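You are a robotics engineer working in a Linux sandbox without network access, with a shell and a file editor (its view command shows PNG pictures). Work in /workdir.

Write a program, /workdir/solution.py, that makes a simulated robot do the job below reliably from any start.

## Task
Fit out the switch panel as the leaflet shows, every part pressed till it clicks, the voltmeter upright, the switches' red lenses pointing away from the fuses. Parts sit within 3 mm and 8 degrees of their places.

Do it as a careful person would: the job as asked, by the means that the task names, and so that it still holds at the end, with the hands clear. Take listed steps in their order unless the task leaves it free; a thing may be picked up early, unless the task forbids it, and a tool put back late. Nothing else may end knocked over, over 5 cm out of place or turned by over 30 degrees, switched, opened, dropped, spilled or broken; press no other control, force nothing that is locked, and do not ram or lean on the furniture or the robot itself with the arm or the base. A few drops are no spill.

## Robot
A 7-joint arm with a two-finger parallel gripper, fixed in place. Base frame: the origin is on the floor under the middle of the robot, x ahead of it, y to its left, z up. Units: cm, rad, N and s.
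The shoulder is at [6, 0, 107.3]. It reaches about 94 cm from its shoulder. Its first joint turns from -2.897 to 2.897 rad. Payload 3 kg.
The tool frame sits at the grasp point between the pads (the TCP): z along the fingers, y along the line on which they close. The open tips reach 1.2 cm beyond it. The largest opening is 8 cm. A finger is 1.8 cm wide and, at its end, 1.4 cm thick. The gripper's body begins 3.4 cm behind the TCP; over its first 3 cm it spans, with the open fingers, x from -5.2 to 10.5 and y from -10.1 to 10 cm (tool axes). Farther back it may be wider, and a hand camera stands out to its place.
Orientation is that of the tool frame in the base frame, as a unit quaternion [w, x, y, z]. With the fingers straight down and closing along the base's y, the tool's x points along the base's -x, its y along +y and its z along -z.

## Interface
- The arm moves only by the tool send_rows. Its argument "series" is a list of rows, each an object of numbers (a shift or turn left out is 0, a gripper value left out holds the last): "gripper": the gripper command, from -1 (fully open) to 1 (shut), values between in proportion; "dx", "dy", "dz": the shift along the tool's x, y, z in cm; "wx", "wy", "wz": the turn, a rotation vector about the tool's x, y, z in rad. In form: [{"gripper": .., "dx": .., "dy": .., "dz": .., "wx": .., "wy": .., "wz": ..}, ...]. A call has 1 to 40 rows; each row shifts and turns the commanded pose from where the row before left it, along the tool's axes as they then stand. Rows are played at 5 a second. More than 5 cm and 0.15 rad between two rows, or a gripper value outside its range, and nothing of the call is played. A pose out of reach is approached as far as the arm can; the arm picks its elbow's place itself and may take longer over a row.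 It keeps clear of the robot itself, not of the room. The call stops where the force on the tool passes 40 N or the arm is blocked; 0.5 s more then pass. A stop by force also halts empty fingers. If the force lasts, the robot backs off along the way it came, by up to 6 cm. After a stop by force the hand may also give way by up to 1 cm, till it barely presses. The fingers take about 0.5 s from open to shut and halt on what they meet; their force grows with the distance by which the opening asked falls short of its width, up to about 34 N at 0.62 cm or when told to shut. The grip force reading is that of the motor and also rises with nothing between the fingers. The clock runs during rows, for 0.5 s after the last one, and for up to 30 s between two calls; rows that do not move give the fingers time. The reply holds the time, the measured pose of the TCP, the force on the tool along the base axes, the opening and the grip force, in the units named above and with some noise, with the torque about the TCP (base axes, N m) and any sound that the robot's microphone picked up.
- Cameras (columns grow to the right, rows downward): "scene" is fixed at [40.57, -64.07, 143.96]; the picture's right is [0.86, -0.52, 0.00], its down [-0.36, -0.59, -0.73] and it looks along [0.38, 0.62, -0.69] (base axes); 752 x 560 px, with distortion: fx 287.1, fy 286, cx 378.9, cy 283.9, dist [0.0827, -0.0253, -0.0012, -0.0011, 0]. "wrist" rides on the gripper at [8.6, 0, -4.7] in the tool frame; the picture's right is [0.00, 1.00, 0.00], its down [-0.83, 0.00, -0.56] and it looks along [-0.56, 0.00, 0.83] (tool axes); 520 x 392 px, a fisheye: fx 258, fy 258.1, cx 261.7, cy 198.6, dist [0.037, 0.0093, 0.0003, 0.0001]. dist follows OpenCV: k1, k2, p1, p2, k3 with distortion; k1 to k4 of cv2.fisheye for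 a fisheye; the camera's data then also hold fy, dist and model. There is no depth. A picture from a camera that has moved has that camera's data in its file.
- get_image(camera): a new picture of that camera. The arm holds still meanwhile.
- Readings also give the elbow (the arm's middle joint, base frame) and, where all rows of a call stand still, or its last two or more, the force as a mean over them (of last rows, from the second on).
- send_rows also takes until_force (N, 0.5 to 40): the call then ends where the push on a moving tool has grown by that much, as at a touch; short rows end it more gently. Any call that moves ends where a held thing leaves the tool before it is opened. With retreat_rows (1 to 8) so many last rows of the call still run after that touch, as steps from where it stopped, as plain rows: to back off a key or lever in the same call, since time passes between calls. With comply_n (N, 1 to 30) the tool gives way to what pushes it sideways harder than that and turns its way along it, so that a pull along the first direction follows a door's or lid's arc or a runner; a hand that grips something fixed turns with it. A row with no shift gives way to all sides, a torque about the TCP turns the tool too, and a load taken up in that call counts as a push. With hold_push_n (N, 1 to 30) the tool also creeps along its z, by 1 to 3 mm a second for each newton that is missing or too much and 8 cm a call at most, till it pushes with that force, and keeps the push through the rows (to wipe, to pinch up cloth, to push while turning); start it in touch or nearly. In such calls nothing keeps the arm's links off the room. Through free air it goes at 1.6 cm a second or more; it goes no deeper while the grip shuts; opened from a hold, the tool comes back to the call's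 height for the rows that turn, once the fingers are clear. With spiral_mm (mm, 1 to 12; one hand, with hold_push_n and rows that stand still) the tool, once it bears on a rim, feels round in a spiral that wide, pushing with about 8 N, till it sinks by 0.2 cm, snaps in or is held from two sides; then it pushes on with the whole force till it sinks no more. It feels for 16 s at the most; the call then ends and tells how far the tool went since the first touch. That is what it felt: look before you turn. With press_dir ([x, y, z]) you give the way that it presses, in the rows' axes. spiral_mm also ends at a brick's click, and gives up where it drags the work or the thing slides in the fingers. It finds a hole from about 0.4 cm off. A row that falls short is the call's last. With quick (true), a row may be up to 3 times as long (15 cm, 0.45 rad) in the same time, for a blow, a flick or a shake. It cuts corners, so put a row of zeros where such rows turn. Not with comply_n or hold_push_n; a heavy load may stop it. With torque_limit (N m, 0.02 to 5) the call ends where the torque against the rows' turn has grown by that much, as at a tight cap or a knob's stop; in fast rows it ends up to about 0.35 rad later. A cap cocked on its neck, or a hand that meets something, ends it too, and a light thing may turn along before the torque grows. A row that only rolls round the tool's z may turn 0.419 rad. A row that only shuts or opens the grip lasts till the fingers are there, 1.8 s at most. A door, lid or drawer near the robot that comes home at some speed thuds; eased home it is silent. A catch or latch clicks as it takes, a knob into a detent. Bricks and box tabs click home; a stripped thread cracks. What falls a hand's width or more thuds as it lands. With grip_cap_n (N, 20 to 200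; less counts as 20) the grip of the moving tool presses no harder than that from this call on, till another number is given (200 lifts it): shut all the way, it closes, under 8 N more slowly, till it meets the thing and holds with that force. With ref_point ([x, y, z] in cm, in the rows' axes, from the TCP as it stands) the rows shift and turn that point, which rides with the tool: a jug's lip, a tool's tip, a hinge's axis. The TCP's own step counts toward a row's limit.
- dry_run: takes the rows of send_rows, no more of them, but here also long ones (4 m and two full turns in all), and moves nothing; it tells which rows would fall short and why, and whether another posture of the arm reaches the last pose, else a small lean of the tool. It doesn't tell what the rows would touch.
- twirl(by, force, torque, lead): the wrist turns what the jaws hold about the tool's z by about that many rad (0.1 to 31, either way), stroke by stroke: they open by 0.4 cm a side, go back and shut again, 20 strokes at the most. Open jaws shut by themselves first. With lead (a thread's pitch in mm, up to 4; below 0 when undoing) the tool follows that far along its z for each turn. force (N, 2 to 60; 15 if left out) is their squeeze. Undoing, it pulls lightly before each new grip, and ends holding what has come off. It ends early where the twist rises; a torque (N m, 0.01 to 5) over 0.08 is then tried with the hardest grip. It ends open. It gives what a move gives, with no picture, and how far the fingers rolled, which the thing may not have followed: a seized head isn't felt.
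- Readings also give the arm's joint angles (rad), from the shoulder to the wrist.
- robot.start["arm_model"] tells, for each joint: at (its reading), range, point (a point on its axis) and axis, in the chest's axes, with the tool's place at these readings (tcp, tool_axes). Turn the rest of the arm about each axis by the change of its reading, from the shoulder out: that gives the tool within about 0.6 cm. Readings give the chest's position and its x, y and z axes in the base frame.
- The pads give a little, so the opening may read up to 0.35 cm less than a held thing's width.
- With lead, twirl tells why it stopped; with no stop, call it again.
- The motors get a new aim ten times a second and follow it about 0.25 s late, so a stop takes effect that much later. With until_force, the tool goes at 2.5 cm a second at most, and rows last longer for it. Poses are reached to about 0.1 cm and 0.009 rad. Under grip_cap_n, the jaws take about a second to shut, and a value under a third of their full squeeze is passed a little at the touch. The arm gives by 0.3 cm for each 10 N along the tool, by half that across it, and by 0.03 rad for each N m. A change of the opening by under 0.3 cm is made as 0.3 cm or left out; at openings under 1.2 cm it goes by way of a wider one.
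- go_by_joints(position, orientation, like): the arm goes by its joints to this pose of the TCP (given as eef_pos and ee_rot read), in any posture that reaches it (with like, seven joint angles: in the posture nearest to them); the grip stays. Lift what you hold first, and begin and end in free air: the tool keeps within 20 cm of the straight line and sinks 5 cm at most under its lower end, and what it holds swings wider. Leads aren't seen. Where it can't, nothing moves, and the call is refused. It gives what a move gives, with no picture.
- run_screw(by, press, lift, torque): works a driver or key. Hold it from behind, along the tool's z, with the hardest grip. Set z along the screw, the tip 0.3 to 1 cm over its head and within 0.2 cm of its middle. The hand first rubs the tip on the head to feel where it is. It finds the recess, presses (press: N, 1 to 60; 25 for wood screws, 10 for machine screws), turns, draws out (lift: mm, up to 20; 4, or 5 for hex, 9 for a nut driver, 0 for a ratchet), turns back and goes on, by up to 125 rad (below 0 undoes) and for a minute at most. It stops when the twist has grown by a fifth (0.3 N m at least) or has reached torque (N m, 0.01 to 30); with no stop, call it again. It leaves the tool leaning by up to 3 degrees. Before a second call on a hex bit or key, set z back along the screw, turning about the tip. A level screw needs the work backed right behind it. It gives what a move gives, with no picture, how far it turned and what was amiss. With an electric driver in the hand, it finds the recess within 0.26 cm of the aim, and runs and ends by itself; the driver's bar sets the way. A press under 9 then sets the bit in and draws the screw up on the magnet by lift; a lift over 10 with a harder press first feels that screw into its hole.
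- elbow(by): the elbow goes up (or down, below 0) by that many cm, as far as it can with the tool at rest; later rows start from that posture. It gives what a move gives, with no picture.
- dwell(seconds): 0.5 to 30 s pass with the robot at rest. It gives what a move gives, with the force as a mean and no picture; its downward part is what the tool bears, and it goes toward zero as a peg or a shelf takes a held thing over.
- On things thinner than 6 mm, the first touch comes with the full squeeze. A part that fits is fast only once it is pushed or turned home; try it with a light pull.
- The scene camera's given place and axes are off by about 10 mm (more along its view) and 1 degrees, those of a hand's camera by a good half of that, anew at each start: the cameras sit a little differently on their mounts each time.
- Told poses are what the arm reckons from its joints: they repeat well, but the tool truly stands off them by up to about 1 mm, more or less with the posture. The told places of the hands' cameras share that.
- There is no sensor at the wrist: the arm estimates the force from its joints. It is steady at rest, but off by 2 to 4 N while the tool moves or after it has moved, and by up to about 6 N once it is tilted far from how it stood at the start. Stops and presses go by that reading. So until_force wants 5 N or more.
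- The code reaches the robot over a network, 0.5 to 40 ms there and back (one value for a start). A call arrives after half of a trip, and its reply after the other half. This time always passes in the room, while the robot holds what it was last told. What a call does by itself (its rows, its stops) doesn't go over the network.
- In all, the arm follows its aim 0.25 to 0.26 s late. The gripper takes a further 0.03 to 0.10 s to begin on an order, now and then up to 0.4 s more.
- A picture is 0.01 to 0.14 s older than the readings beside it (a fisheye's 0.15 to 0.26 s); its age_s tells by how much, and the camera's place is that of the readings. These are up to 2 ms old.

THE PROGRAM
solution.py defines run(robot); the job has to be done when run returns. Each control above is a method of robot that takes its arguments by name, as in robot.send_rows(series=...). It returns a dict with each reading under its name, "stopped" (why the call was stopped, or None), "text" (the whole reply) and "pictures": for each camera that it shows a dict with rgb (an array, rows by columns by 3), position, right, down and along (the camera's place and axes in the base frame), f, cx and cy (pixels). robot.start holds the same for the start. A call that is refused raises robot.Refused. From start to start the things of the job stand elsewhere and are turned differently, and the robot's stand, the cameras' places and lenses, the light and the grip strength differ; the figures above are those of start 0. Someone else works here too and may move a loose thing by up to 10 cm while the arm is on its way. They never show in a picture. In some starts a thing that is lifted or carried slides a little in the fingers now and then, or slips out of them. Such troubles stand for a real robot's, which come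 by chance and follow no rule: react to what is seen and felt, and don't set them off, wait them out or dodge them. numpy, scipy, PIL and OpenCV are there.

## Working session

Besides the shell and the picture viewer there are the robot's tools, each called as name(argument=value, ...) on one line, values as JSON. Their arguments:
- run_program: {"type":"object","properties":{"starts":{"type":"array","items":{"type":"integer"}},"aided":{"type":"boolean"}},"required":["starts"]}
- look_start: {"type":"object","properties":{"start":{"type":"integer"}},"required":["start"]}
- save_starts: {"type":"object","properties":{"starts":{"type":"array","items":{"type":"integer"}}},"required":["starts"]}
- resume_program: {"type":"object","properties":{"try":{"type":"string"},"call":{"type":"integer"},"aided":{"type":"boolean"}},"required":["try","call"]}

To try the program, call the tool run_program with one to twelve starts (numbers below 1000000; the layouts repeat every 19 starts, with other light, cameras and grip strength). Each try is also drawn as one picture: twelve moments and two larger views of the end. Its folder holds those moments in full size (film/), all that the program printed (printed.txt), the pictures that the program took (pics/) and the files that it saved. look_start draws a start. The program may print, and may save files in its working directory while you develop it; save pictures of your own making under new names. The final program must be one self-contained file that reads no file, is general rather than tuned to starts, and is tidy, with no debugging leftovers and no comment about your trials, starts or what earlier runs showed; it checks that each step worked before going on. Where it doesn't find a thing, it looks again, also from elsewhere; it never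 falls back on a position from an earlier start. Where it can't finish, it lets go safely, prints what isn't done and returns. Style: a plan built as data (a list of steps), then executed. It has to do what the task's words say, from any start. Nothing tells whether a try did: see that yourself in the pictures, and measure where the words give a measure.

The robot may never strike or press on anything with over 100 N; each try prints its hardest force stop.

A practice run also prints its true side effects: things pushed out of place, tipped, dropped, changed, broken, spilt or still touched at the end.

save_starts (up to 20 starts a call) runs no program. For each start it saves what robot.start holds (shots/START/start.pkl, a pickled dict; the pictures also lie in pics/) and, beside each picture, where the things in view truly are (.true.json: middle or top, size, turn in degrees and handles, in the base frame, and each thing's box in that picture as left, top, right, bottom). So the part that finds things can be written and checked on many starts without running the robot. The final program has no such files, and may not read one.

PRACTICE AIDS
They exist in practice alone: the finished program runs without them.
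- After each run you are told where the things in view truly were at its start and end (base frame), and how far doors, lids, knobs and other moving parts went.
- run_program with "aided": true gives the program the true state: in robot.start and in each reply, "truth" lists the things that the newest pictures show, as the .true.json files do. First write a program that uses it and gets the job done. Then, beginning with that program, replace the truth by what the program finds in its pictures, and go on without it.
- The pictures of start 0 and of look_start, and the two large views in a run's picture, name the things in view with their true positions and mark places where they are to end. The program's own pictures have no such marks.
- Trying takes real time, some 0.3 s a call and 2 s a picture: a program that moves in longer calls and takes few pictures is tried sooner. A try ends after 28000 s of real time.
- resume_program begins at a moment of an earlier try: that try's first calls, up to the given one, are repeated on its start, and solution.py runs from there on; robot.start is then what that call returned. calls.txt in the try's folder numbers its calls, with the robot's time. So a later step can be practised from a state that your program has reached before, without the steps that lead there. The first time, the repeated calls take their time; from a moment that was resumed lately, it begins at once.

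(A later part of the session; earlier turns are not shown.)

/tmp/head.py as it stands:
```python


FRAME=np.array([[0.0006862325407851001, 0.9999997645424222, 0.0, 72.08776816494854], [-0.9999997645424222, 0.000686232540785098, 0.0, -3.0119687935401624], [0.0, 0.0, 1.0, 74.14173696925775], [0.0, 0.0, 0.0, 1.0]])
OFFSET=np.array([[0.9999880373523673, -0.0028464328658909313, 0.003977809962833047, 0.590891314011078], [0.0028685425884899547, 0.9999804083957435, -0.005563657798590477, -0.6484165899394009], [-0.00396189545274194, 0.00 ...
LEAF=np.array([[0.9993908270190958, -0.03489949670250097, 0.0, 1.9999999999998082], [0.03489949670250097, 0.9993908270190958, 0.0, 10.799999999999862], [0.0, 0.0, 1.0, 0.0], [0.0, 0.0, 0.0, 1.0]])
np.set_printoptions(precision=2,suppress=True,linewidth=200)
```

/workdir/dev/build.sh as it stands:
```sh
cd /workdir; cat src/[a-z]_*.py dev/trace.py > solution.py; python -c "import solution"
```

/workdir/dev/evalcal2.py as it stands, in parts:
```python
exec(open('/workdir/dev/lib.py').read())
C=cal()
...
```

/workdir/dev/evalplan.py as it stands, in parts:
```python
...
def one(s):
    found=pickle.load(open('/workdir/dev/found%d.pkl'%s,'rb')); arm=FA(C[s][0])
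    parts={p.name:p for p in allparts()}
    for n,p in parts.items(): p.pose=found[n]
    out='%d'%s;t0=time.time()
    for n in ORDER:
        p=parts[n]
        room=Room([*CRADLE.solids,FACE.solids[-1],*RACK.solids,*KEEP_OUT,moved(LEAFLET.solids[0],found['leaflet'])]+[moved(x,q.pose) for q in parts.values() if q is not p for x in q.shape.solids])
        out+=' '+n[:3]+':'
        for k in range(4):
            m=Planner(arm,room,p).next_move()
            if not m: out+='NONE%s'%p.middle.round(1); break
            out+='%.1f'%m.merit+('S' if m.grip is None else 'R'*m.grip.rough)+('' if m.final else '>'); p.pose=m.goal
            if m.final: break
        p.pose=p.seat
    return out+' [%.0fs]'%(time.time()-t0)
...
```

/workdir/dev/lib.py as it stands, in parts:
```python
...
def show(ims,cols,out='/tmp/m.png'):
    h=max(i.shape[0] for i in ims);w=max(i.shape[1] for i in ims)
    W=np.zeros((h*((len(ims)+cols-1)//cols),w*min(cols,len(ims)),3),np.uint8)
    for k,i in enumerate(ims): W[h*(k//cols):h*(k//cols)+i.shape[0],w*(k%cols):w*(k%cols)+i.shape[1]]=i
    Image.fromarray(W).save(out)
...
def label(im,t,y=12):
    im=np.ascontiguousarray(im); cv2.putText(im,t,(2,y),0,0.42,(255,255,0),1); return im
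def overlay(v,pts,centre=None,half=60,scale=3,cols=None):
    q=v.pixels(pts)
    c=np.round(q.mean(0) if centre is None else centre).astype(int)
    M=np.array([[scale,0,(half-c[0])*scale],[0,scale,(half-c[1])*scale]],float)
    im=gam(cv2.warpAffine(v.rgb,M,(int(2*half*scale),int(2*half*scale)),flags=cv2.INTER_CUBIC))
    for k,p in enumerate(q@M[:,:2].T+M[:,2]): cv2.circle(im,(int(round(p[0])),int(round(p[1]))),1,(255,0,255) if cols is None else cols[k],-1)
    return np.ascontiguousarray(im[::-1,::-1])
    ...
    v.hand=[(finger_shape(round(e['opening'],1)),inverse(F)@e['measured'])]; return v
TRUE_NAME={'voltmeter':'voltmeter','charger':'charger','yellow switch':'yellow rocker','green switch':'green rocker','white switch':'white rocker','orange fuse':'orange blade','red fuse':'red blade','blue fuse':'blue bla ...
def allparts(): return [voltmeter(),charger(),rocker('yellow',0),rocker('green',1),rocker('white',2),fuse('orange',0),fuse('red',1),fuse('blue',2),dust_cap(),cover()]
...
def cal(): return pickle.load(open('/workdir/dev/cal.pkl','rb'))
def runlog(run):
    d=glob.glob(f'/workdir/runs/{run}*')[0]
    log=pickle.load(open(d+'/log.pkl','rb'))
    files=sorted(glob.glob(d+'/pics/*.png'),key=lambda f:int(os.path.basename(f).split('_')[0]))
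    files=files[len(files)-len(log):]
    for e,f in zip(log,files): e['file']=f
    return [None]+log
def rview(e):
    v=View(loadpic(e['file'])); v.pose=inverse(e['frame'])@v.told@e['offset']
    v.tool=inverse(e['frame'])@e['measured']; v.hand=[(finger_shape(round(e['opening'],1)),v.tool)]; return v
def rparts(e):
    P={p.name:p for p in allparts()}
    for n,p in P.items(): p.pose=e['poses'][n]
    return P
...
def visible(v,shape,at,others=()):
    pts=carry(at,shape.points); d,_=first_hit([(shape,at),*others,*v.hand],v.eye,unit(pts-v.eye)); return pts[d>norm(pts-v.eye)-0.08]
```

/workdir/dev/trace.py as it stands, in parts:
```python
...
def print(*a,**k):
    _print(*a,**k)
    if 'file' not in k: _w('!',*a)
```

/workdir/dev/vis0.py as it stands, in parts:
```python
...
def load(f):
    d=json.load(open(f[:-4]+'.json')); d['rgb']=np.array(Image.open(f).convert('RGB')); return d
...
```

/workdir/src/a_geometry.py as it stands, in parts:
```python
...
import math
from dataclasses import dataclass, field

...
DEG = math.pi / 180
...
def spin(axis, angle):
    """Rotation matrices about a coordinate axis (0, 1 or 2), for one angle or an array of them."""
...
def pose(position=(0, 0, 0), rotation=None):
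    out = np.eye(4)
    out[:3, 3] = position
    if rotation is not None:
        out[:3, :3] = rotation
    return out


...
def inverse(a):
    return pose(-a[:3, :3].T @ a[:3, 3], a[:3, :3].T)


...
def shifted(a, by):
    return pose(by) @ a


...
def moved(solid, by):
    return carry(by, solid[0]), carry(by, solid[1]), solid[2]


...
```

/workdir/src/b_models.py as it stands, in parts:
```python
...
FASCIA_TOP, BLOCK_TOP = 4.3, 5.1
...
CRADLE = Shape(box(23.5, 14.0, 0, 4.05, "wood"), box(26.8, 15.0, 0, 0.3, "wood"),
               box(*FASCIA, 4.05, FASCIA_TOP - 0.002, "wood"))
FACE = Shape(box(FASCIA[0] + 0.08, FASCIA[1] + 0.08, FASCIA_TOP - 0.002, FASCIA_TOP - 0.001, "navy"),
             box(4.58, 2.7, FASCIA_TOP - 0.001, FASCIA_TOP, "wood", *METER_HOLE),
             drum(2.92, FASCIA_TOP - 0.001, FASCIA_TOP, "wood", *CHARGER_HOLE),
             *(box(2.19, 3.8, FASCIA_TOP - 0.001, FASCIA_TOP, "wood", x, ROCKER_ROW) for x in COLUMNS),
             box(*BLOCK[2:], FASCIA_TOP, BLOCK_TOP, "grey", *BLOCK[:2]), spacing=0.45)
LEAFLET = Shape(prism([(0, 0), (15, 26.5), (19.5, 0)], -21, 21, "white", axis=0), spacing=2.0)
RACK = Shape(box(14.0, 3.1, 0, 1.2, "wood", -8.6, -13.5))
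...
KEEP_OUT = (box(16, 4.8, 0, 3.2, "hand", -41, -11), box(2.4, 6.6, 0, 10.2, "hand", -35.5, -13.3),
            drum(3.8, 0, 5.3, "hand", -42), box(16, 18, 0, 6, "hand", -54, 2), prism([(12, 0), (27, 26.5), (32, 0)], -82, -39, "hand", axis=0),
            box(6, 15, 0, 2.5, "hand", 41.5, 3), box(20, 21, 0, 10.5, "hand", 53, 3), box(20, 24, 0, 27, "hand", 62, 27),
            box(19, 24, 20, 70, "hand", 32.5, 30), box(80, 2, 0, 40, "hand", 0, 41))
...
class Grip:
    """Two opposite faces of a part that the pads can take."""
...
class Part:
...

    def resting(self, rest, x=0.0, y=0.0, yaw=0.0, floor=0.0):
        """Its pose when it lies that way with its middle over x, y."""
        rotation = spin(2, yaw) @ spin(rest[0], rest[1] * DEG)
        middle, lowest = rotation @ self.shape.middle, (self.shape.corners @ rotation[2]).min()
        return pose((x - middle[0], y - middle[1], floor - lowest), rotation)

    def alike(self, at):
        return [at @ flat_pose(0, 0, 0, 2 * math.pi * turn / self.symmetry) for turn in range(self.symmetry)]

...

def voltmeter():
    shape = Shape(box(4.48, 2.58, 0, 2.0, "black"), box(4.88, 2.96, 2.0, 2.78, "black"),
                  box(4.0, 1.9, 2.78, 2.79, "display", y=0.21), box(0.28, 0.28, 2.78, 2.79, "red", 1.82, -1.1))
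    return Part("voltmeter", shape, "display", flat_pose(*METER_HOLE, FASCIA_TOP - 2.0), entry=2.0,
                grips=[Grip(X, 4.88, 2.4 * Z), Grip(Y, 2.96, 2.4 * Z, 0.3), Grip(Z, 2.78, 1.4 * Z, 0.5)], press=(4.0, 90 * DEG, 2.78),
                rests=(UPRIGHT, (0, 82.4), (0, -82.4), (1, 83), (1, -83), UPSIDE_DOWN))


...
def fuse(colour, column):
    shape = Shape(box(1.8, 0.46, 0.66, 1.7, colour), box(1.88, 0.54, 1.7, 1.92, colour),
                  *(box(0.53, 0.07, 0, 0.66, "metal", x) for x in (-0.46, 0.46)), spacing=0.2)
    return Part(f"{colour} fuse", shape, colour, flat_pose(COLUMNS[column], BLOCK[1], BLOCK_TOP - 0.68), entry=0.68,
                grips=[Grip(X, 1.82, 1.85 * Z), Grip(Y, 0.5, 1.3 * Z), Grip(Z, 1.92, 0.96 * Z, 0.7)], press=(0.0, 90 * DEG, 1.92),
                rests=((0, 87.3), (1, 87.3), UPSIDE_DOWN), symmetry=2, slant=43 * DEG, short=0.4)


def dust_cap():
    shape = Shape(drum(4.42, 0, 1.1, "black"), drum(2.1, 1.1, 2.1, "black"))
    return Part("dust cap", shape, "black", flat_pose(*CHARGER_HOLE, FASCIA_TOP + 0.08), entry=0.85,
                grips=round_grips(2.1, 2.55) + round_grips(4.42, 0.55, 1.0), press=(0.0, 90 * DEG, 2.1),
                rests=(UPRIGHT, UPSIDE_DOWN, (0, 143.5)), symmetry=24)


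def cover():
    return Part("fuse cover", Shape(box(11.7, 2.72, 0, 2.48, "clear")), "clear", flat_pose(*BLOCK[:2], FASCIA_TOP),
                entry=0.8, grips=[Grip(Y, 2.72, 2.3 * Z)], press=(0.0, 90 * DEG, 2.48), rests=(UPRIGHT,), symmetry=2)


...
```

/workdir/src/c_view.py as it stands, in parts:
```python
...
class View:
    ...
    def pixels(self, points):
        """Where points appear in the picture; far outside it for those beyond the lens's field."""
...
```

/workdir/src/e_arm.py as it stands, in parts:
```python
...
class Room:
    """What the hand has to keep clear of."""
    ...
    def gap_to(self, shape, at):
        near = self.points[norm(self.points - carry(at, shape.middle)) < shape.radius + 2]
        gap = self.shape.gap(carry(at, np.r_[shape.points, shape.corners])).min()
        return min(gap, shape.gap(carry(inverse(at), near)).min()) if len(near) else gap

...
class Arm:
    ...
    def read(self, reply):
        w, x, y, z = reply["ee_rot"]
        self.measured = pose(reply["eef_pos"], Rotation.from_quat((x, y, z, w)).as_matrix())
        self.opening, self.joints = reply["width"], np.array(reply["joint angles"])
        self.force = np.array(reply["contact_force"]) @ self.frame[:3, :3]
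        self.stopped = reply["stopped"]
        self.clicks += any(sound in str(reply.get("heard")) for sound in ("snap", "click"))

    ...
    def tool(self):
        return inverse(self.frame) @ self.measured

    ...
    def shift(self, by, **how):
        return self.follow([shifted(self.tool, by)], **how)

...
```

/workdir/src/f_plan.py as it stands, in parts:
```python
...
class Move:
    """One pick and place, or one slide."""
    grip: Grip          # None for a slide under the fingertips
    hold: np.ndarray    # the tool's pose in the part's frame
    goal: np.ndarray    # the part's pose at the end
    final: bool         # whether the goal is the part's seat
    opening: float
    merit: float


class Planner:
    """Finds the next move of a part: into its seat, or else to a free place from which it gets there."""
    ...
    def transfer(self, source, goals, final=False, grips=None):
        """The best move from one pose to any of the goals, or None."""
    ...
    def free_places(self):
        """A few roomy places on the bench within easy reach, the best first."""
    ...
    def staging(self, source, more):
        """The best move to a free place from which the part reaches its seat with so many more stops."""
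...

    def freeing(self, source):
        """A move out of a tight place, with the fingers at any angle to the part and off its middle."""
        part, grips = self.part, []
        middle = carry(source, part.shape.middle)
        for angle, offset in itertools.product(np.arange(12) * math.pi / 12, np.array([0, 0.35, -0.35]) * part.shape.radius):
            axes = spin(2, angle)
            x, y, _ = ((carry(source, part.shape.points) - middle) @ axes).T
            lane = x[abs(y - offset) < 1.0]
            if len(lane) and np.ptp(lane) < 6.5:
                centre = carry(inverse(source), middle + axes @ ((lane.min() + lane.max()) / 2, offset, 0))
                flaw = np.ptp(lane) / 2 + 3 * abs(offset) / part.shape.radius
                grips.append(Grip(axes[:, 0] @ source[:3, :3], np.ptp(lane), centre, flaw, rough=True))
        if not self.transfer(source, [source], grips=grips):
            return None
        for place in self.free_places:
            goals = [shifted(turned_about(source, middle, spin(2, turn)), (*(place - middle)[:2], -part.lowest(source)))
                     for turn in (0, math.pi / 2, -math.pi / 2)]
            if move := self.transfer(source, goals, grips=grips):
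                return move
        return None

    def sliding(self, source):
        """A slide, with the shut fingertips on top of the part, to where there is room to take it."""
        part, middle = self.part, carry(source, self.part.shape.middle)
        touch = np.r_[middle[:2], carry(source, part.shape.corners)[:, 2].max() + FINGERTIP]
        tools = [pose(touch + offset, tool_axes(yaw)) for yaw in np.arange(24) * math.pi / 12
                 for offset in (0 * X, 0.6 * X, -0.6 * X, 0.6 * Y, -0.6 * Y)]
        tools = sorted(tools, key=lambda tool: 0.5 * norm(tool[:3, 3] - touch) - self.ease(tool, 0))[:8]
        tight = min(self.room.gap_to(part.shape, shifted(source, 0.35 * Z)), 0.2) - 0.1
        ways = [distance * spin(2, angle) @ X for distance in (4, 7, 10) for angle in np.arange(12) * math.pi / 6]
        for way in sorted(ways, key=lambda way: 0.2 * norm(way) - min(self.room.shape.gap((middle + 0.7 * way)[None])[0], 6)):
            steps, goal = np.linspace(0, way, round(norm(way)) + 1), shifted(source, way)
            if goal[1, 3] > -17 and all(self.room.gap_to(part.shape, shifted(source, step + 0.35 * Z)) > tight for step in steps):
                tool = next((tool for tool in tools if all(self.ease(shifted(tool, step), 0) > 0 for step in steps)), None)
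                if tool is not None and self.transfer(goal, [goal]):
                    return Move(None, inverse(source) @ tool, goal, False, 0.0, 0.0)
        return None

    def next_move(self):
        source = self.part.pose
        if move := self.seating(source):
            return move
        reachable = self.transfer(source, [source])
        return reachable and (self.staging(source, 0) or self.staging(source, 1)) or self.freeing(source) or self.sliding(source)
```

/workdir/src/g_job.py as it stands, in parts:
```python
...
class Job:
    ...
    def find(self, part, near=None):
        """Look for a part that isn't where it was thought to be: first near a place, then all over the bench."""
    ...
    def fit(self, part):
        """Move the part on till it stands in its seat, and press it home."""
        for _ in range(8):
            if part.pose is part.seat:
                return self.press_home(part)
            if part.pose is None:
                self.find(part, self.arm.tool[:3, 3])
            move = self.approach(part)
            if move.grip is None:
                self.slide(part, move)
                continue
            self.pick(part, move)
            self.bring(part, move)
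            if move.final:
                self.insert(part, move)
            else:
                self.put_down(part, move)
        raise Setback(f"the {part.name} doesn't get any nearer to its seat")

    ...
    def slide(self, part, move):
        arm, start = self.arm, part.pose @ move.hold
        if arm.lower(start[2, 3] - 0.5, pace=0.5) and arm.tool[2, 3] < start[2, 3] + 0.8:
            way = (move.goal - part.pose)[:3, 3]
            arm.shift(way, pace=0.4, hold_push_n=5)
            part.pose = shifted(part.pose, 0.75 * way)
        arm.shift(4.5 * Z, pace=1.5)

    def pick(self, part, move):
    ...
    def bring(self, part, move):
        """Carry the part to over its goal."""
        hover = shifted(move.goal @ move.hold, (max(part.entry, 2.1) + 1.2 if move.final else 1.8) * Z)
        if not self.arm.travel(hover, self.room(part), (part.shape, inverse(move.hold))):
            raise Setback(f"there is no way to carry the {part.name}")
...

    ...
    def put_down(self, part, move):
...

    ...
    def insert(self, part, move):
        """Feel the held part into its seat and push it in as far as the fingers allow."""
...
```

```bash
cd /workdir; export OMP_NUM_THREADS=1 OPENBLAS_NUM_THREADS=1; python - <<'E'
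p='src/b_models.py'; s=open(p).read()
s=s.replace('''    def resting(self, rest, x=0.0, y=0.0, yaw=0.0, floor=0.0):
        """Its pose when it lies that way with its middle over x, y."""
        rotation = spin(2, yaw) @ spin(rest[0], rest[1] * DEG)
        middle, lowest = rotation @ self.shape.middle, (self.shape.corners @ rotation[2]).min()
        return pose((x - middle[0], y - middle[1], floor - lowest), rotation)
''','''    def touching(self, rotation, x, y, floor=0.0):
        """Its pose when it touches a floor, turned that way and with its middle over x, y."""
        middle, lowest = rotation @ self.shape.middle, (self.shape.corners @ rotation[2]).min()
        return pose((x - middle[0], y - middle[1], floor - lowest), rotation)

    def resting(self, rest, x=0.0, y=0.0, yaw=0.0, floor=0.0):
        return self.touching(spin(2, yaw) @ spin(rest[0], rest[1] * DEG), x, y, floor)
''')
open(p,'w').write(s)
p='src/f_plan.py'; s=open(p).read()
s=s.replace('''    merit: float

''','''    merit: float
    sure: bool = True   # whether the part will stay as the goal has it

''',1)
s=s.replace('''    def freeing(self, source):''','''    def toppling(self, source):
        """A move that lets go of the part while it is tilted, so that it falls toward the way that it usually lies."""
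        part, options = self.part, []
        ups = np.array([at[2, :3] for rest in part.rests[:part.usual] for at in part.alike(part.resting(rest))])
        for grip, angle in itertools.product(part.grips, np.array([50, -50, 70, -70, 90, -90]) * DEG):
            tilted = source[:3, :3] @ Rotation.from_rotvec(angle * grip.across).as_matrix()
            nearness = (ups @ tilted[2]).max()
            if abs(source[2, :3] @ grip.across) < 0.2 and nearness > (ups @ source[2, :3]).max() + 0.4:
                options.append((min(nearness, 0.7) - 0.1 * abs(angle), grip, tilted))
        for (_, grip, tilted), place in itertools.product(sorted(options, key=lambda option: -option[0]), self.free_places[:3]):
            goals = [part.touching(spin(2, yaw) @ tilted, *place[:2]) for yaw in np.arange(4) * math.pi / 2]
            if move := self.transfer(source, goals, grips=[grip]):
                return replace(move, sure=False)
        return None

    def freeing(self, source):''')
s=s.replace("return Move(None, inverse(source) @ tool, goal, False, 0.0, 0.0)","return Move(None, inverse(source) @ tool, goal, False, 0.0, 0.0, sure=False)")
s=s.replace('''        reachable = self.transfer(source, [source])
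        return reachable and (self.staging(source, 0) or self.staging(source, 1)) or self.freeing(source) or self.sliding(source)''','''        if self.transfer(source, [source]):
            move = self.staging(source, 0) or self.staging(source, 1) or self.toppling(source)
        return move or self.freeing(source) or self.sliding(source)''')
open(p,'w').write(s)
p='src/a_geometry.py'; s=open(p).read()
s=s.replace("import dataclass, field","import dataclass, replace")
open(p,'w').write(s)
E
cat > dev/evalodd.py <<'E'
exec(open('/workdir/dev/lib.py').read())
C=cal()
ORDER=['charger','voltmeter','white switch','green switch','yellow switch','blue fuse','red fuse','orange fuse','dust cap','fuse cover']
class FA(Arm):
    def __init__(s,F): s.frame=F; s.out_of_reach=[]
def one(a):
    s,n,ri=a
    found=pickle.load(open('/workdir/dev/found%d.pkl'%s,'rb')); arm=FA(C[s][0])
    parts={p.name:p for p in allparts()}
    for m,p in parts.items(): p.pose=p.seat if ORDER.index(m)<ORDER.index(n) else found[m]
    p=parts[n]
    if ri>=len(p.rests): return None
    room=Room([*CRADLE.solids,FACE.solids[-1],*RACK.solids,*KEEP_OUT,moved(LEAFLET.solids[0],found['leaflet'])]+[moved(x,q.pose) for q in parts.values() if q is not p for x in q.shape.solids])
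    rng=np.random.default_rng(s+ri); out='%d %s %s:'%(s,n,p.rests[ri]);t0=time.time()
    for where in ('bench','bench','panel'):
        for _ in range(200):
            xy=rng.uniform((-25,-16),(25,8)) if where=='bench' else rng.uniform((-10,-6),(10,6))
            fl=0 if where=='bench' else FASCIA_TOP
            p.pose=p.resting(p.rests[ri],*xy,rng.uniform(0,6.28),fl)
            if room.gap_to(p.shape,shifted(p.pose,0.5*Z))>0.3: break
        out+=' | '+where[0]+' '
        for k in range(5):
            m=Planner(arm,room,p).next_move()
            if not m: out+='NONE%s'%p.middle.round(1); break
            out+='%.1f'%m.merit+('S' if m.grip is None else 'R'*m.grip.rough+'T'*(not m.sure))+('' if m.final else '>'); p.pose=m.goal
            if m.grip is not None and not m.sure:
                c=[(at[2,:3]@m.goal[2,:3],r) for r in p.rests for at in p.alike(p.resting(r))]; r=max(c)[1] if n=='dust cap' else p.rests[0]
                p.pose=p.resting(r,*p.middle[:2],rng.uniform(0,6.28))
            if m.final: break
    return out+' [%.0fs]'%(time.time()-t0)
import multiprocessing as mp
cv2.setNumThreads(1)
with mp.Pool(2) as P:
    for o in P.imap(one,[(s,n,r) for s in map(int,sys.argv[1:]) for n in ('charger','voltmeter','green switch','red fuse','dust cap') for r in range(6)]):
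        if o: print(o,flush=True)
E
timeout 560 python dev/evalodd.py 7 1
```

```text
7 charger (0, 0): | b 4.0 | b 3.3 | p 4.0 [1s]
7 charger (0, 79.8): | b 3.3>3.2>4.0 | b 4.1>3.8>4.0 | p 3.3>4.0 [15s]
7 charger (1, 79.8): | b 3.8>3.8>4.0 | b 4.3>3.2>4.0 | p 2.4>3.2>4.0 [18s]
7 charger (0, 180): | b 1.7T>4.0 | b 2.5R>2.7T>4.0 | p 2.7T>4.0 [50s]
7 voltmeter (0, 0): | b 4.0 | b 4.0 | p 4.0 [0s]
7 voltmeter (0, 82.4): | b 3.5>3.8>4.0 | b 3.3>4.0 | p 4.2>3.7>3.6 [7s]
7 voltmeter (0, -82.4): | b 3.5>3.0>4.0 | b 4.8>2.9>3.6 | p 2.3>3.6 [8s]
7 voltmeter (1, 83): | b 4.5>3.4>4.0 | b 4.5>3.4>4.0 | p 2.9>4.0 [7s]
7 voltmeter (1, -83): | b 1.7>3.8>4.0 | b 1.5>3.8>4.0 | p 3.2>4.0 [6s]
7 voltmeter (0, 180): | b 1.7T>4.0 | b 3.5T>4.4>4.0 | p 2.2T>4.0 [9s]
7 green switch (1, 85.1): | b 3.6>4.0 | b 4.8>3.6>3.6 | p 2.9>3.6 [4s]
7 green switch (1, -85.1): | b 2.1>4.0 | b 2.7>4.0 | p 1.2>2.8>3.6 [8s]
7 green switch (0, 0): | b 2.4>4.0 | b 4.0 | p 4.0 [1s]
7 green switch (0, 80.3): | b 1.8>2.3>4.0 | b -0.1>2.9>3.6 | p 2.4>4.0 [6s]
7 green switch (0, -80.3): | b 2.7>4.0 | b 2.8>4.0 | p 2.5>4.0 [2s]
7 green switch (0, 171): | b 2.5T>4.6>2.9>3.6 | b 1.9>1.8>4.0 | p 2.0T>3.6>3.6 [15s]
7 red fuse (0, 87.3): | b 3.2R>4.6>1.8 | b 2.3 | p 1.2 [2s]
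7 red fuse (1, 87.3): | b 4.1R>4.5R>4.5R>4.5R>4.5R> | b 3.8R>4.4R>4.4R>4.4R>4.4R> | p 3.3R>4.5R>4.5R>4.5R>4.5R> [93s]
7 red fuse (0, 180): | b 4.3T>4.8>2.3 | b 4.2T>1.8 | p 3.6T>3.9>1.8 [14s]
7 dust cap (0, 0): | b 4.3 | b 4.3 | p 4.3 [1s]
7 dust cap (0, 180): | b 1.0T>1.3T>4.3 | b 0.8T>1.0T>4.3 | p 0.5T>3.1T>1.4T>1.7T>1.5T> [273s]
7 dust cap (0, 143.5): | b 3.0T>1.2T>4.3 | b 0.9T>4.3 | p -0.2T>4.3 [93s]
1 charger (0, 0): | b 4.0 | b 3.8 | p 4.0 [1s]
1 charger (0, 79.8): | b 2.8>4.0 | b 4.2>2.3>4.0 | p 2.0>4.0 [11s]
1 charger (1, 79.8): | b 0.6>4.0 | b 1.8>4.0 | p 3.2>4.0 [7s]
1 charger (0, 180): | b 2.9T>4.0 | b 3.8T>4.0 | p 2.4T>4.0 [44s]
1 voltmeter (0, 0): | b 4.5>4.0 | b 3.0 | p 4.0 [1s]
1 voltmeter (0, 82.4): | b 3.0>4.0 | b 4.1>2.7>4.0 | p 1.7>4.0 [5s]
1 voltmeter (0, -82.4): | b 4.8>3.7>4.0 | b 2.9>4.0 | p 1.7>4.0 [7s]
1 voltmeter (1, 83): | b 3.4>4.0 | b 2.3>4.0 | p 2.9>4.0 [3s]
1 voltmeter (1, -83): | b 2.3>4.0 | b 2.5>4.0 | p 2.7>4.0 [3s]
1 voltmeter (0, 180): | b 2.7T>4.4>4.0 | b 2.7T>4.0 | p 2.3T>4.0 [9s]
1 green switch (1, 85.1): | b 1.5>4.0 | b 2.9>3.7>4.0 | p 2.8>4.0 [6s]
1 green switch (1, -85.1): | b 3.9>3.7>4.0 | b 3.5>3.6>4.0 | p 1.6>4.0 [9s]
1 green switch (0, 0): | b 4.0 | b 4.0 | p 4.0 [0s]
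1 green switch (0, 80.3): | b 1.3>4.0 | b 0.3>2.9>4.0 | p 2.5>4.0 [5s]
1 green switch (0, -80.3): | b 2.6>3.7>4.0 | b 0.8>4.0 | p 2.6>4.0 [5s]
1 green switch (0, 171): | b 2.3>2.5>4.0 | b 0.7>0.9>3.4 | p 2.2>3.7>4.0 [13s]
1 red fuse (0, 87.3): | b 1.8 | b 2.9>2.3 | p 1.7>1.8 [1s]
1 red fuse (1, 87.3): | b 3.7R>4.5R>4.5R>4.5R>4.5R> | b 3.8R>4.5R>4.5R>4.5R>4.5R> | p 2.5R>4.5R>4.5R>4.5R>4.5R> [118s]
1 red fuse (0, 180): | b 4.2T>4.0>1.8 | b 3.7T>4.8>1.8 | p 3.0R>4.3T>4.8>2.3 [20s]
1 dust cap (0, 0): | b 4.3 | b 4.3 | p 3.7 [1s]
```

```bash
cd /workdir; export OMP_NUM_THREADS=1 OPENBLAS_NUM_THREADS=1; python - <<'E'
p='src/b_models.py'; s=open(p).read()
s=s.replace("Grip(Z, 1.92, 0.96 * Z, 0.7)]","Grip(Z, 1.92, 0.96 * Z, 0.7, rough=True)]")
open(p,'w').write(s)
p='src/g_job.py'; s=open(p).read()
s=s.replace('''                self.slide(part, move)
                continue
            self.pick(part, move)
            self.bring(part, move)
            if move.final:
                self.insert(part, move)
            else:
                self.put_down(part, move)
''','''                self.slide(part, move)
            else:
                self.pick(part, move)
                self.bring(part, move)
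                (self.insert if move.final else self.put_down)(part, move)
            if not move.sure:
                self.find(part, self.arm.tool[:3, 3])
''')
s=s.replace('''            way = (move.goal - part.pose)[:3, 3]
            arm.shift(way, pace=0.4, hold_push_n=5)
            part.pose = shifted(part.pose, 0.75 * way)
''','''            arm.shift((move.goal - part.pose)[:3, 3], pace=0.4, hold_push_n=5)
''')
open(p,'w').write(s)
E
sed -i "s/for n in ('charger','voltmeter','green switch','red fuse','dust cap')/for n in os.environ.get('N','charger,voltmeter,green switch,red fuse,dust cap').split(',')/" dev/evalodd.py
N='red fuse' timeout 560 python dev/evalodd.py 7 1; sh dev/build.sh
```

```text
7 red fuse (0, 87.3): | b 3.2R>4.6>1.8 | b 2.3 | p 1.2 [2s]
7 red fuse (1, 87.3): | b 4.1R>3.5RT>4.6>1.8 | b 2.9R>0.7RT>1.3 | p 2.9RT>1.7 [37s]
7 red fuse (0, 180): | b 4.3T>4.8>2.3 | b 4.2T>1.8 | p 3.6T>4.1R>1.8 [15s]
1 red fuse (0, 87.3): | b 1.8 | b 3.7R>2.3 | p 1.7>1.8 [1s]
1 red fuse (1, 87.3): | b 0.9RT>1.6 | b 3.7RT>4.1R>1.8 | p 1.8RT>4.8>2.3 [16s]
1 red fuse (0, 180): | b 4.2T>4.1R>1.8 | b 3.7T>4.8>1.8 | p 3.0R>4.3T>4.8>2.3 [22s]
```

run_program(starts=[1], aided=true)

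```text
start 1: the program ran to its end; ended at 904 s after 665 calls; force stops 0; side effects: none; picture: runs/028_start1/film.png
truly, at the start (base frame, cm): battery voltmeter middle [29.6, 34.7, 75.4], turned 74.0 degrees; round charger middle [56.1, 48.0, 75.7], turned -14.0 degrees; yellow rocker switch middle [73.0, 19.9, 75.2], turned -106.0 degrees; green rocker switch middle [81.9, 21.4, 75.2], turned -144.0 degrees; white rocker switch middle [66.7, 3.2, 75.2], turned -65.0 degrees; orange blade fuse middle [49.0, 48.7, 74.3], turned -101.0 degrees; red blade fuse middle [43.3, 49.8, 74.3], turned -114.0 degrees; blue blade fuse middle [68.5, 37.7, 74.3], turned 144.0 degrees; clear fuse cover middle [56.2, 14.1, 75.2], turned -41.0 degrees; black dust cap middle [34.9, 46.1, 75.0], turned 25.0 degrees; switch panel fascia middle [56.6, 31.1, 78.2], turned -45.0 degrees
truly, at the end (base frame, cm): battery voltmeter middle [58.2, 33.3, 77.4], turned -44.0 degrees; round charger middle [54.8, 29.5, 76.4], turned -43.0 degrees; yellow rocker switch middle [61.9, 29.2, 78.7], turned -44.0 degrees; green rocker switch middle [64.7, 26.5, 79.5], turned -44.0 degrees; white rocker switch middle [67.5, 23.8, 80.3], turned -44.0 degrees; orange blade fuse middle [49.0, 48.7, 74.3], turned -101.0 degrees; red blade fuse middle [43.3, 49.8, 74.3], turned -114.0 degrees; blue blade fuse middle [58.6, 24.1, 79.5], turned -45.0 degrees; clear fuse cover middle [56.2, 14.1, 75.2], turned -41.0 degrees; black dust cap middle [34.9, 46.1, 75.0], turned 25.0 degrees; switch panel fascia middle [60.8, 27.0, 78.8], turned -44.0 degrees; leaflet middle [74.7, 52.9, 87.3], turned -38.0 degrees; walnut wedge middle [89.9, 8.6, 75.1], turned 45.0 degrees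; black divider middle [90.9, 1.1, 77.6], turned 45.0 degrees
Setback: the blue fuse doesn't click.
Setback: the blue fuse isn't in its seat.
Setback: the blue fuse doesn't enter its seat.
Setback: the blue fuse isn't in its seat.
Setback: the blue fuse is nowhere to be seen.
Setback: the blue fuse is nowhere to be seen.
Not done: fit the blue fuse, fit the red fuse, fit the orange fuse, fit the dust cap, fit the fuse cover, inspect the panel
unfitted ['blue fuse', 'red fuse', 'orange fuse', 'dust cap', 'fuse cover'] calls 665 cpu 83
```

```bash
cd /workdir; awk '/approach blue/{f=1} f' runs/028_start1/trace.txt | head -150 | cut -c1-170
```

```text
> approach blue fuse
# plan blue fuse stage w1.82 o3.22 rough False merit 4.3 pick [-261.86  -10.  ] place [-45. -10.] at [24.32 -9.32  0.2 ] hold [0.   1.18 1.91]
   270 t362 r17 [ 3.68 14.04  6.03] F[0.6 0.1 0.4] w5.28  
   271 t363 r3 [ 3.68 14.03  6.03] F[ 1.3 -0.1 -0.3] w7.98  
   272 t364 r2 [ 3.68 14.03  6.03] F[ 1.1  0.  -0.4] w7.98  
   273 picture 28
# spot blue fuse 
      [sup 3.0 col 0.86 edge 0.93 exp 1.00] [ 3.79 13.1   0.24] yaw -171.2 true-est [-0.08 -0.01  0.06] tyaw 189 tilt 87
   275 t365 r3 [ 3.68 14.05  5.95] F[ 0.1 -0.1  1. ] w7.98  
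   276 t366 r3 [ 3.68 14.05  5.95] F[0.1 0.  1.1] w3.21  
> pick blue fuse
   279 t369 r8 [ 3.73 13.97  2.33] F[-0.8  0.1 -0.3] w3.21  
   280 t370 r2 [ 3.71 14.03  1.41] F[0.5 0.8 1.4] w3.21  
   281 t371 r3 [ 3.71 14.03  1.41] F[0.8 0.8 1.4] w1.79  
> bring blue fuse
   283 t376 r24 [ 25.64 -10.66   3.35] F[ 0.4 -0.1 -0.1] w1.79  
> put_down blue fuse
   284 t379 r7 [ 25.66 -10.7    1.39] F[0.6 0.1 1.1] w1.79  stopped in row 7: the force on the tool changed by as much as was aske
   285 t379 r1 [ 25.61 -10.7    1.37] F[ 1.1 -0.2  2.3] w1.79  
   286 t381 r3 [ 25.62 -10.68   1.25] F[-0.2  0.2  1.3] w2.77  
   287 t382 r3 [ 25.6  -10.69   5.77] F[ 1.4  0.  -2. ] w2.77  
> approach blue fuse
# plan blue fuse final w1.82 o3.22 rough False merit 2.3 pick [-45. -50.] place [90.  37.3] at [ 7.2  -3.4   4.82] hold [-0.    1.3   1.91]
   289 t384 r7 [ 25.66 -10.58   6.17] F[ 1.2  1.9 -0.8] w2.77  
   290 t385 r3 [ 25.67 -10.6    6.15] F[ 0.8  1.6 -1.1] w7.96  
   291 t386 r2 [ 25.67 -10.6    6.15] F[ 0.7  1.6 -1. ] w7.96  
   292 picture 29
# spot blue fuse 
      [sup 2.8 col 0.93 edge 1.00 exp 1.00] [24.94 -9.9   0.24] yaw 43.8 true-est [-0.06  0.03  0.06] tyaw 44 tilt 87
   294 t388 r3 [ 25.58 -10.58   6.03] F[ 0.6  0.5 -1.3] w7.96  
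   295 t389 r3 [ 25.58 -10.58   6.04] F[ 0.6  0.5 -1.3] w3.27  
> pick blue fuse
   298 t391 r8 [ 25.54 -10.62   2.41] F[0.6 1.  1.4] w3.27  
   299 t392 r2 [ 25.51 -10.62   1.55] F[-0.8  1.1  1.1] w3.27  
   300 t394 r3 [ 25.52 -10.61   1.56] F[-0.6  1.6  1.6] w1.79  
> bring blue fuse
   302 t402 r36 [ 7.23 -4.6  10.03] F[ 0.9 -0.5 -1. ] w1.79  
> insert blue fuse
   303 t402 r2 [ 7.23 -4.6  10.03] F[ 0.9 -0.4 -1. ] w1.79  
   304 picture 30
# hold blue fuse 
      [ 7.24 -3.33  9.06] yaw 179.8 true-est [-0.11  0.16  0.14] tyaw 180 tilt 1 
      [ 7.24 -3.31  9.09] yaw 179.8 true-est [-0.11  0.14  0.11] tyaw 180 tilt 1 0.50 [ 0.    0.01 -0.02  0.66]
   305 t403 r1 [ 7.2  -4.69  7.49] F[ 1.3  0.9 -1.8] w1.79  
   306 t421 r3 [ 7.34 -4.43  6.53] F[-4.2  2.3  4.9] w1.77  
# felt 0 0.17 [0.14 0.25] 0
   307 t422 r3 [ 7.34 -4.43  6.53] F[-4.5  0.8 11. ] w1.77  
   308 t423 r3 [ 7.34 -4.43  6.52] F[-4.9  0.2 13.2] w1.77  
   309 t424 r3 [ 7.34 -4.44  6.51] F[-5.1 -0.1 15.3] w1.79  
# pushed 0.15 0
   310 t425 r4 [ 7.34 -4.43  6.52] F[-4.1  1.7  6.8] w1.77  
   311 t427 r3 [ 7.34 -4.43  6.52] F[-3.5  2.7  2.7] w1.77  
   312 t428 r3 [ 7.34 -4.43  6.52] F[ 0.7  0.4 -1.8] w2.77  
   313 t429 r3 [ 7.51 -4.52 10.85] F[ 1.5  0.6 -3.5] w2.77  
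> press_home blue fuse
   315 t431 r8 [ 7.2  -3.4   9.21] F[-0.   0.6  0. ] w2.77  
   316 t433 r3 [ 7.28 -3.38  9.18] F[-0.1  0.3  0.6] w0.00  
   317 t435 r11 [ 7.2  -3.34  7.93] F[0.6 0.1 2.1] w0.00  stopped in row 10: the force on the tool changed by as much as was ask
   318 t436 r5 [ 7.19 -3.34  7.92] F[ 0.3 -0.3  1.1] w0.00  stopped in row 3: the force on the tool changed by as much as was aske
# touch True 0.38
   319 t438 r3 [ 7.19 -3.36  7.9 ] F[-0.6 -0.1  5.7] w0.00  
   320 t439 r3 [ 7.2  -3.27  7.87] F[-0.8 -0.5 11.6] w0.00  
   321 t440 r3 [ 7.19 -3.17  7.83] F[-2.3 -1.3 18.1] w0.00  
   322 t441 r3 [ 7.19 -3.14  7.82] F[-2.8 -1.3 22.1] w0.00  
   323 t442 r3 [ 7.21 -3.01  7.78] F[-4.1 -0.4 26.2] w0.00  
   324 t443 r3 [ 7.19 -2.88  7.75] F[-4.6  0.3 31.6] w0.00  
   325 t444 r3 [ 7.19 -2.84  7.74] F[-4.1  1.6 33.2] w0.00  
# pressed 0.20 0
   326 t445 r3 [ 7.24 -3.31  9.95] F[-0.4 -0.  -2.8] w0.00  
! Setback: the blue fuse doesn't click.
> recover
   327 t446 r1 [ 7.21 -3.41 13.98] F[-0.2  0.1 -1.3] w0.00  
> press_home blue fuse
   329 t447 r3 [ 7.18 -3.38  9.21] F[-0.1  0.4  0.4] w0.00  
   330 t450 r11 [ 7.22 -3.29  7.03] F[0.4 0.  1.2] w0.00  
# touch False -0.51
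# pressed -0.51 0
   331 t451 r3 [ 7.26 -3.36 10.99] F[ 0.5  0.5 -1.4] w0.00  
! Setback: the blue fuse isn't in its seat.
> recover
   332 t452 r1 [ 7.23 -3.36 14.97] F[-0.1  0.6 -1. ] w0.00  
> find blue fuse
   334 t454 r5 [ 7.31 -4.13 19.87] F[0.3 1.1 0.9] w0.00  
   335 t455 r3 [ 7.29 -4.12 19.85] F[0.1 1.1 1.3] w7.94  
   336 t456 r2 [ 7.29 -4.12 19.85] F[-0.   1.1  1.2] w7.94  
   337 picture 31
# search blue fuse 
      [ 7.26 -0.25  4.54] yaw 17.1 true-est [-0.   -0.23  0.46] tyaw 197 tilt 115
   339 t458 r5 [ 7.27  0.66 12.91] F[0.7 0.1 0.2] w7.94  
   340 t459 r2 [ 7.27  0.66 12.9 ] F[0.7 0.  0.4] w7.94  
   341 picture 32
> approach blue fuse
# plan blue fuse stage w1.884462295682796 o3.28 rough True merit 3.0 pick [-255.    0.] place [-255.    0.] at [24.73 -9.08  0.2 ] hold [0.02 1.08 1.01]
   343 t468 r5 [ 7.27 -0.26 10.14] F[-1.  -0.4 -0.1] w7.94  
   344 t469 r2 [ 7.28 -0.28 10.14] F[-0.6 -0.6 -0.5] w7.94  
   345 picture 33
# spot blue fuse 
      [sup 2.9 col 0.88 edge 0.89 exp 1.00] [ 7.16 -0.16  4.54] yaw 15.9 true-est [ 0.1  -0.32  0.46] tyaw 197 tilt 115
   347 t470 r2 [ 7.2  -0.16 10.16] F[-0.4 -0.9 -0.5] w7.94  
   348 t471 r3 [ 7.2  -0.16 10.16] F[-0.3 -0.8 -0.6] w3.29  
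> pick blue fuse
   351 t473 r8 [ 7.2  -0.16  6.47] F[0.6 1.1 0.3] w3.29  
   352 t474 r2 [ 7.18 -0.13  5.59] F[0.4 0.4 0.7] w3.29  
   353 t476 r3 [ 7.35 -0.13  5.61] F[2.8 1.8 0.9] w2.51  
> bring blue fuse
   355 t478 r9 [24.96 -9.81  3.13] F[ 0.4 -0.1  0. ] w1.67  
> put_down blue fuse
   356 t480 r7 [24.94 -9.85  1.58] F[-0.4  1.1  1.7] w1.67  stopped in row 7: the force on the tool changed by as much as was aske
   357 t481 r2 [24.96 -9.84  1.56] F[-0.8  0.2  1.5] w1.69  stopped in row 2: the force on the tool changed by as much as was aske
   358 t482 r3 [24.96 -9.84  1.56] F[-0.6  0.4  0.6] w2.79  
   359 t483 r3 [24.93 -9.93  6.02] F[ 0.4  0.8 -1.3] w2.79  
> approach blue fuse
# plan blue fuse final w1.82 o3.22 rough False merit 2.3 pick [-73.71 -50.  ] place [90.  37.3] at [ 7.2  -3.4   4.82] hold [0.   1.3  1.91]
   361 t491 r33 [ 25.22 -10.78   6.14] F[ 1.3  1.4 -0.9] w2.79  
   362 t492 r3 [ 25.25 -10.83   6.12] F[ 2.   1.  -0.5] w7.96  
   363 t493 r2 [ 25.25 -10.83   6.12] F[ 2.   1.  -0.4] w7.96  
   364 picture 34
# spot blue fuse 
      [sup 2.3 col 0.86 edge 0.92 exp 1.00] [25.13 -9.88  0.24] yaw 13.7 true-est [-0.11  0.15  0.06] tyaw 193 tilt 87
   366 t494 r3 [ 25.34 -10.76   6.1 ] F[ 1.3  0.7 -1.4] w7.96  
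   367 t496 r3 [ 25.35 -10.77   6.1 ] F[ 1.1  0.6 -1.6] w3.25  
> pick blue fuse
   370 t498 r8 [ 25.3 -10.7   2.4] F[1.3 0.9 0.4] w3.25  
   371 t499 r2 [ 25.32 -10.7    1.58] F[ 0.8  0.8 -0.7] w3.25  
   372 t501 r3 [ 25.32 -10.7    1.58] F[ 1.1  0.7 -0.1] w1.79  
> bring blue fuse
   374 t509 r40 [ 7.22 -4.67  9.97] F[ 1.7  0.4 -0.8] w1.79  
   375 t510 r1 [ 7.24 -4.67  9.92] F[ 0.8  0.4 -1.1] w1.79  
> insert blue fuse
   376 t511 r2 [ 7.24 -4.67  9.93] F[ 0.9  0.4 -1.1] w1.79  
   377 picture 35
# hold blue fuse 
      [ 7.25 -3.37  9.03] yaw 179.7 true-est [-0.13  0.2   0.07] tyaw -1 tilt 2 
      [ 7.25 -3.37  9.02] yaw 179.7 true-est [-0.13  0.21  0.08] tyaw -1 tilt 2 0.44 [-0.   -0.01  0.01  0.34]
   378 t512 r1 [ 7.17 -4.76  7.47] F[2.3 0.6 1.2] w1.79  
   379 t529 r3 [ 7.05 -5.2   7.3 ] F[5.2 1.3 6. ] w1.79  
# felt 0 1.02 [-0.15 -0.51] 0
   380 t530 r3 [ 7.05 -5.23  7.25] F[ 4.5 -0.1 12.2] w1.79  
   381 t531 r3 [ 7.03 -5.25  7.24] F[ 4.2  0.  15.3] w1.79  
# pushed 0.96 0
   382 t532 r3 [ 6.87 -5.25  7.76] F[ 1.2  0.6 -2.4] w1.79  
   383 t533 r2 [ 6.87 -5.23  7.76] F[ 1.3  0.6 -2.5] w1.79  
   384 picture 36
# hold blue fuse 
      [ 6.9  -3.94  6.85] yaw 178.8 true-est [-0.13  0.14  0.05] tyaw -2 tilt 1 
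      [ 6.9  -3.92  6.89] yaw 178.8 true-est [-0.13  0.11  0.01] tyaw -2 tilt 1 0.58 [ 0.    0.01 -0.02  0.83]
   385 t534 r1 [ 7.15 -4.24  7.61] F[ 1.1 -0.8  1. ] w1.79  
   386 t534 r1 [ 7.24 -4.16  7.6 ] F[ 0.3 -1.8  3.4] w1.79  
   387 t535 r1 [ 7.25 -4.16  7.58] F[ 0.7 -1.6  8.2] w1.79  
   388 t536 r1 [ 7.21 -4.15  7.57] F[ 1.2  0.6 10.1] w1.79  
```

View /workdir/runs/028_start1/film.png

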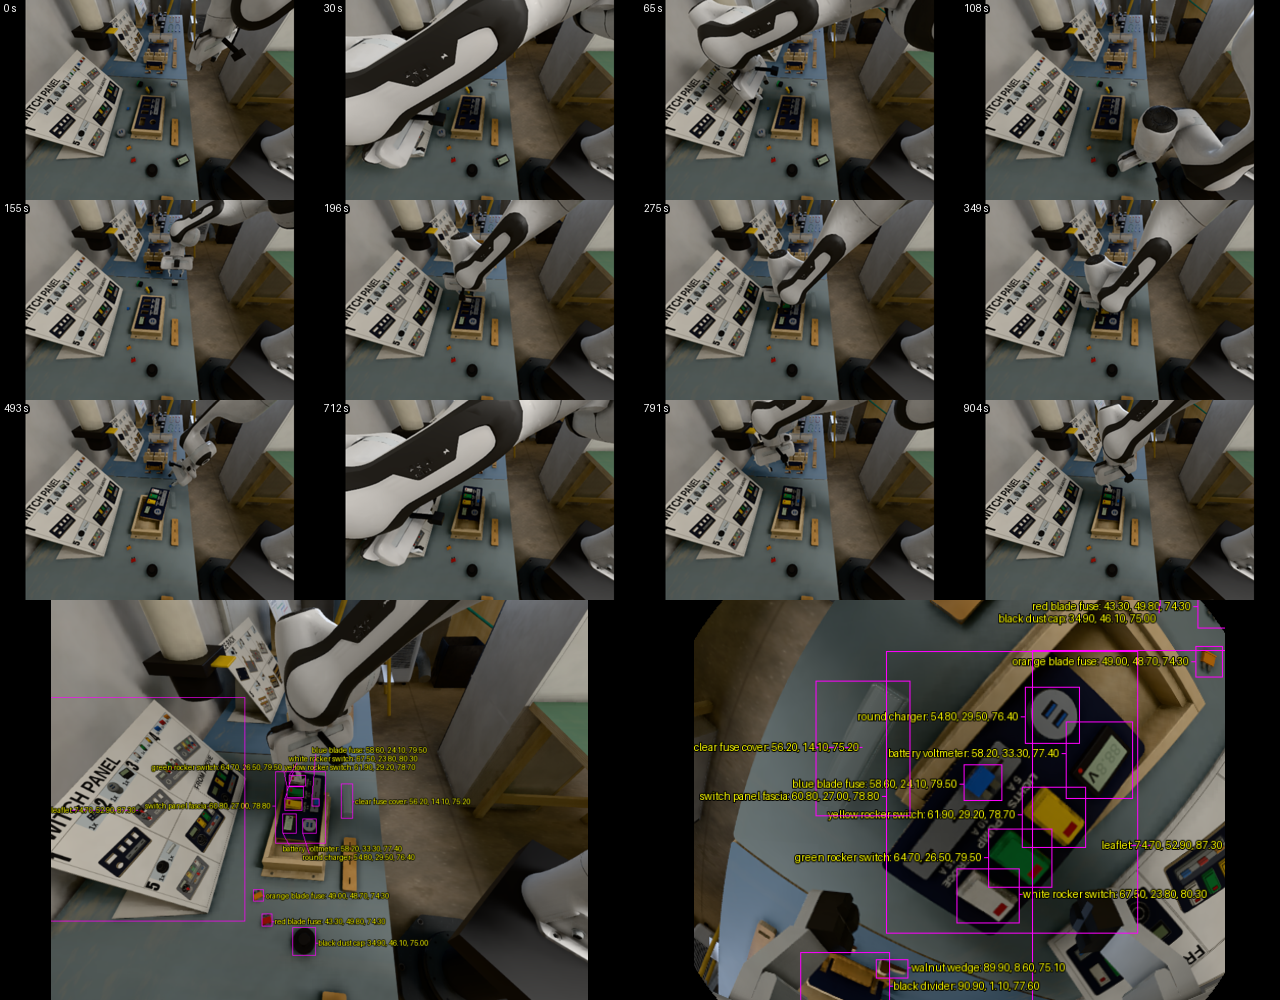

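```bash
cd /workdir; cat dev/exp.sh; echo ----; cat dev/x1.py; echo ----; grep -n -i "fuse\|blade" dev/e[0-9]*.py | head -20; sed -n '300,312p' runs/028_start1/calls.txt | cut -c1-250
```

```text
# usage: exp.sh RUN script.py  -> solution.py with FRAME/OFFSET of that run
cd /workdir
python - "$1" > /tmp/head.py <<'P'
import sys,glob,pickle
e=pickle.load(open(glob.glob('/workdir/runs/%s*'%sys.argv[1])[0]+'/log.pkl','rb'))[-1]
print('\n\nFRAME=np.array(%r)\nOFFSET=np.array(%r)\nLEAF=np.array(%r)\nnp.set_printoptions(precision=2,suppress=True,linewidth=200)'%(e['frame'].tolist(),e['offset'].tolist(),e['leaflet'].tolist()))
P
cat src/[a-z]_*.py /tmp/head.py $2 > solution.py; python -c "import solution"
----
def run(robot):
    arm=Arm(robot); arm.frame=FRAME
    print(np.array(arm.joints),np.array(yaw_and_lean(arm.tool))/DEG,arm.tool[:3,3])
    goal=pose((24.6,-13.6,10),tool_axes(47.3*DEG,40*DEG))
    print('model',posture_for(FRAME@goal).joints,posture_for(FRAME@goal).spare)
    path=arm.crossing(goal,10)
    rows=[];here=arm.tool
    for there in path[::4]+[path[-1]]:
        rows.append(dict(zip(("dx","dy","dz","wx","wy","wz"),np.r_[(there[:3,3]-here[:3,3])@here[:3,:3],turn_between(here,there)].tolist()))); here=there
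    o=robot.dry_run(series=rows); print({k:v for k,v in o.items() if k!='pictures'})
    o=robot.dry_run(series=rows[:2]); print(o['text'])
    for p in path[::3]+[path[-1]]:
        rows=[];here=arm.tool
        arm.follow([p]); q=posture_for(FRAME@p)
        print(np.array(yaw_and_lean(p))/DEG,p[:2,3],'%.1f'%arm.error(p),np.array(arm.joints),q and q.joints)
----
dev/e6.py:26:    via(g+6*UP,R,86); truth(a,'red blade');fine(a,g+UP,R); fine(a,g,R); grip(1); truth(a,'red blade')
dev/e6.py:28:    via(g+2*UP,R,86); truth(a,'red blade'); fine(a,g,R,1); a.grip(3.2); shift(a,[0,0,5],2); c,y=truth(a,'red blade')
dev/e7.py:6:    via(a,g+2*UP,R,84,tool(r(90))); truth(a,'red blade'); fine(a,g+0.3*UP,R); fine(a,g,R,say=True); truth(a,'red blade'); grip(1); c,_=truth(a,'red blade')
dev/e7.py:10:    via(a,g+2*UP,R,86,tool(r(90))); fine(a,g,R,say=True); truth(a,'red blade')
dev/e7.py:11:    log('touch',shift(a,[0,0,-1.6],0.1,until_force=5)); truth(a,'red blade')
dev/e7.py:12:    a.grip(3.0);  truth(a,'red blade'); shift(a,[0,0,2],1); truth(a,'red blade')
dev/e7.py:14:    via(a,g,R,84); fine(a,g,R);truth(a,'red blade')
dev/e7.py:15:    log('touch',shift(a,[0,0,-2.5],0.1,until_force=5)); truth(a,'red blade')
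dev/e7.py:16:    push(a,8); truth(a,'red blade'); shift(a,[0,0,4],1); truth(a,'red blade')
dev/e8.py:6:    fine(a,g+UP,R,1); fine(a,g,R,2); grip(1); truth(a,'red blade')
dev/e8.py:7:    R=tool(r(90)); g=np.array([58,22,75.45]); via(a,g,R,79); a.grip(3.2); shift(a,[0,0,4],2); c,y=truth(a,'red blade')
dev/e8.py:9:    via(a,g+UP,R,84,tool(0)); fine(a,g,R,say=True); print(a.o['joint angles']); grip(1); c,_=truth(a,'red blade')
dev/e8.py:13:    via(a,g+2*UP,R,86,tool(0)); fine(a,g,R); print(a.o['joint angles']); c,_=truth(a,'red blade'); print('g',g,'at',a.p)
dev/e8.py:19:    truth(a,'red blade')
dev/e9.py:4:    fine(a,g,R); truth(a,'red blade')
dev/e9.py:7:        if i%2==0: truth(a,'red blade')
dev/e9.py:10:    a.grip(3.0);  truth(a,'red blade'); shift(a,[0,0,2],1); truth(a,'red blade')
dev/e9.py:12:    via(a,g,R,84); fine(a,g,R);truth(a,'red blade')
dev/e9.py:13:    log('touch',shift(a,[0,0,-2.5],0.1,until_force=5)); truth(a,'red blade')
dev/e9.py:14:    push(a,6); truth(a,'red blade'); shift(a,[0,0,4],1); truth(a,'red blade')
300 393.6 s send_rows
301 393.7 s dry_run
302 401.5 s send_rows
303 402.4 s send_rows
304 402.4 s get_image
305 403.2 s send_rows
306 420.8 s send_rows
307 421.9 s send_rows
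308 423.0 s send_rows
309 424.1 s send_rows
310 425.4 s send_rows
311 426.6 s send_rows
312 428.1 s send_rows
```

```bash
cd /workdir; export OMP_NUM_THREADS=1; cat > /tmp/a.py <<'E'
exec(open('/workdir/dev/lib.py').read())
L=runlog('028'); ims=[]
for k in (30,35,36,32):
    e=L[k]; v=rview(e); P=rparts(e); p=P['blue fuse']
    at=v.tool@inverse(e['held'][1]) if e['held'] else p.pose
    pts=visible(v,p.shape,at); c=v.pixels(pts).mean(0)
    ims.append(label(overlay(v,pts[:0] if k==32 else pts[::3],centre=c+(0,-35),half=85,scale=4),str(k)))
show(ims,2)
E
python /tmp/a.py
```

```text
(no output)
```

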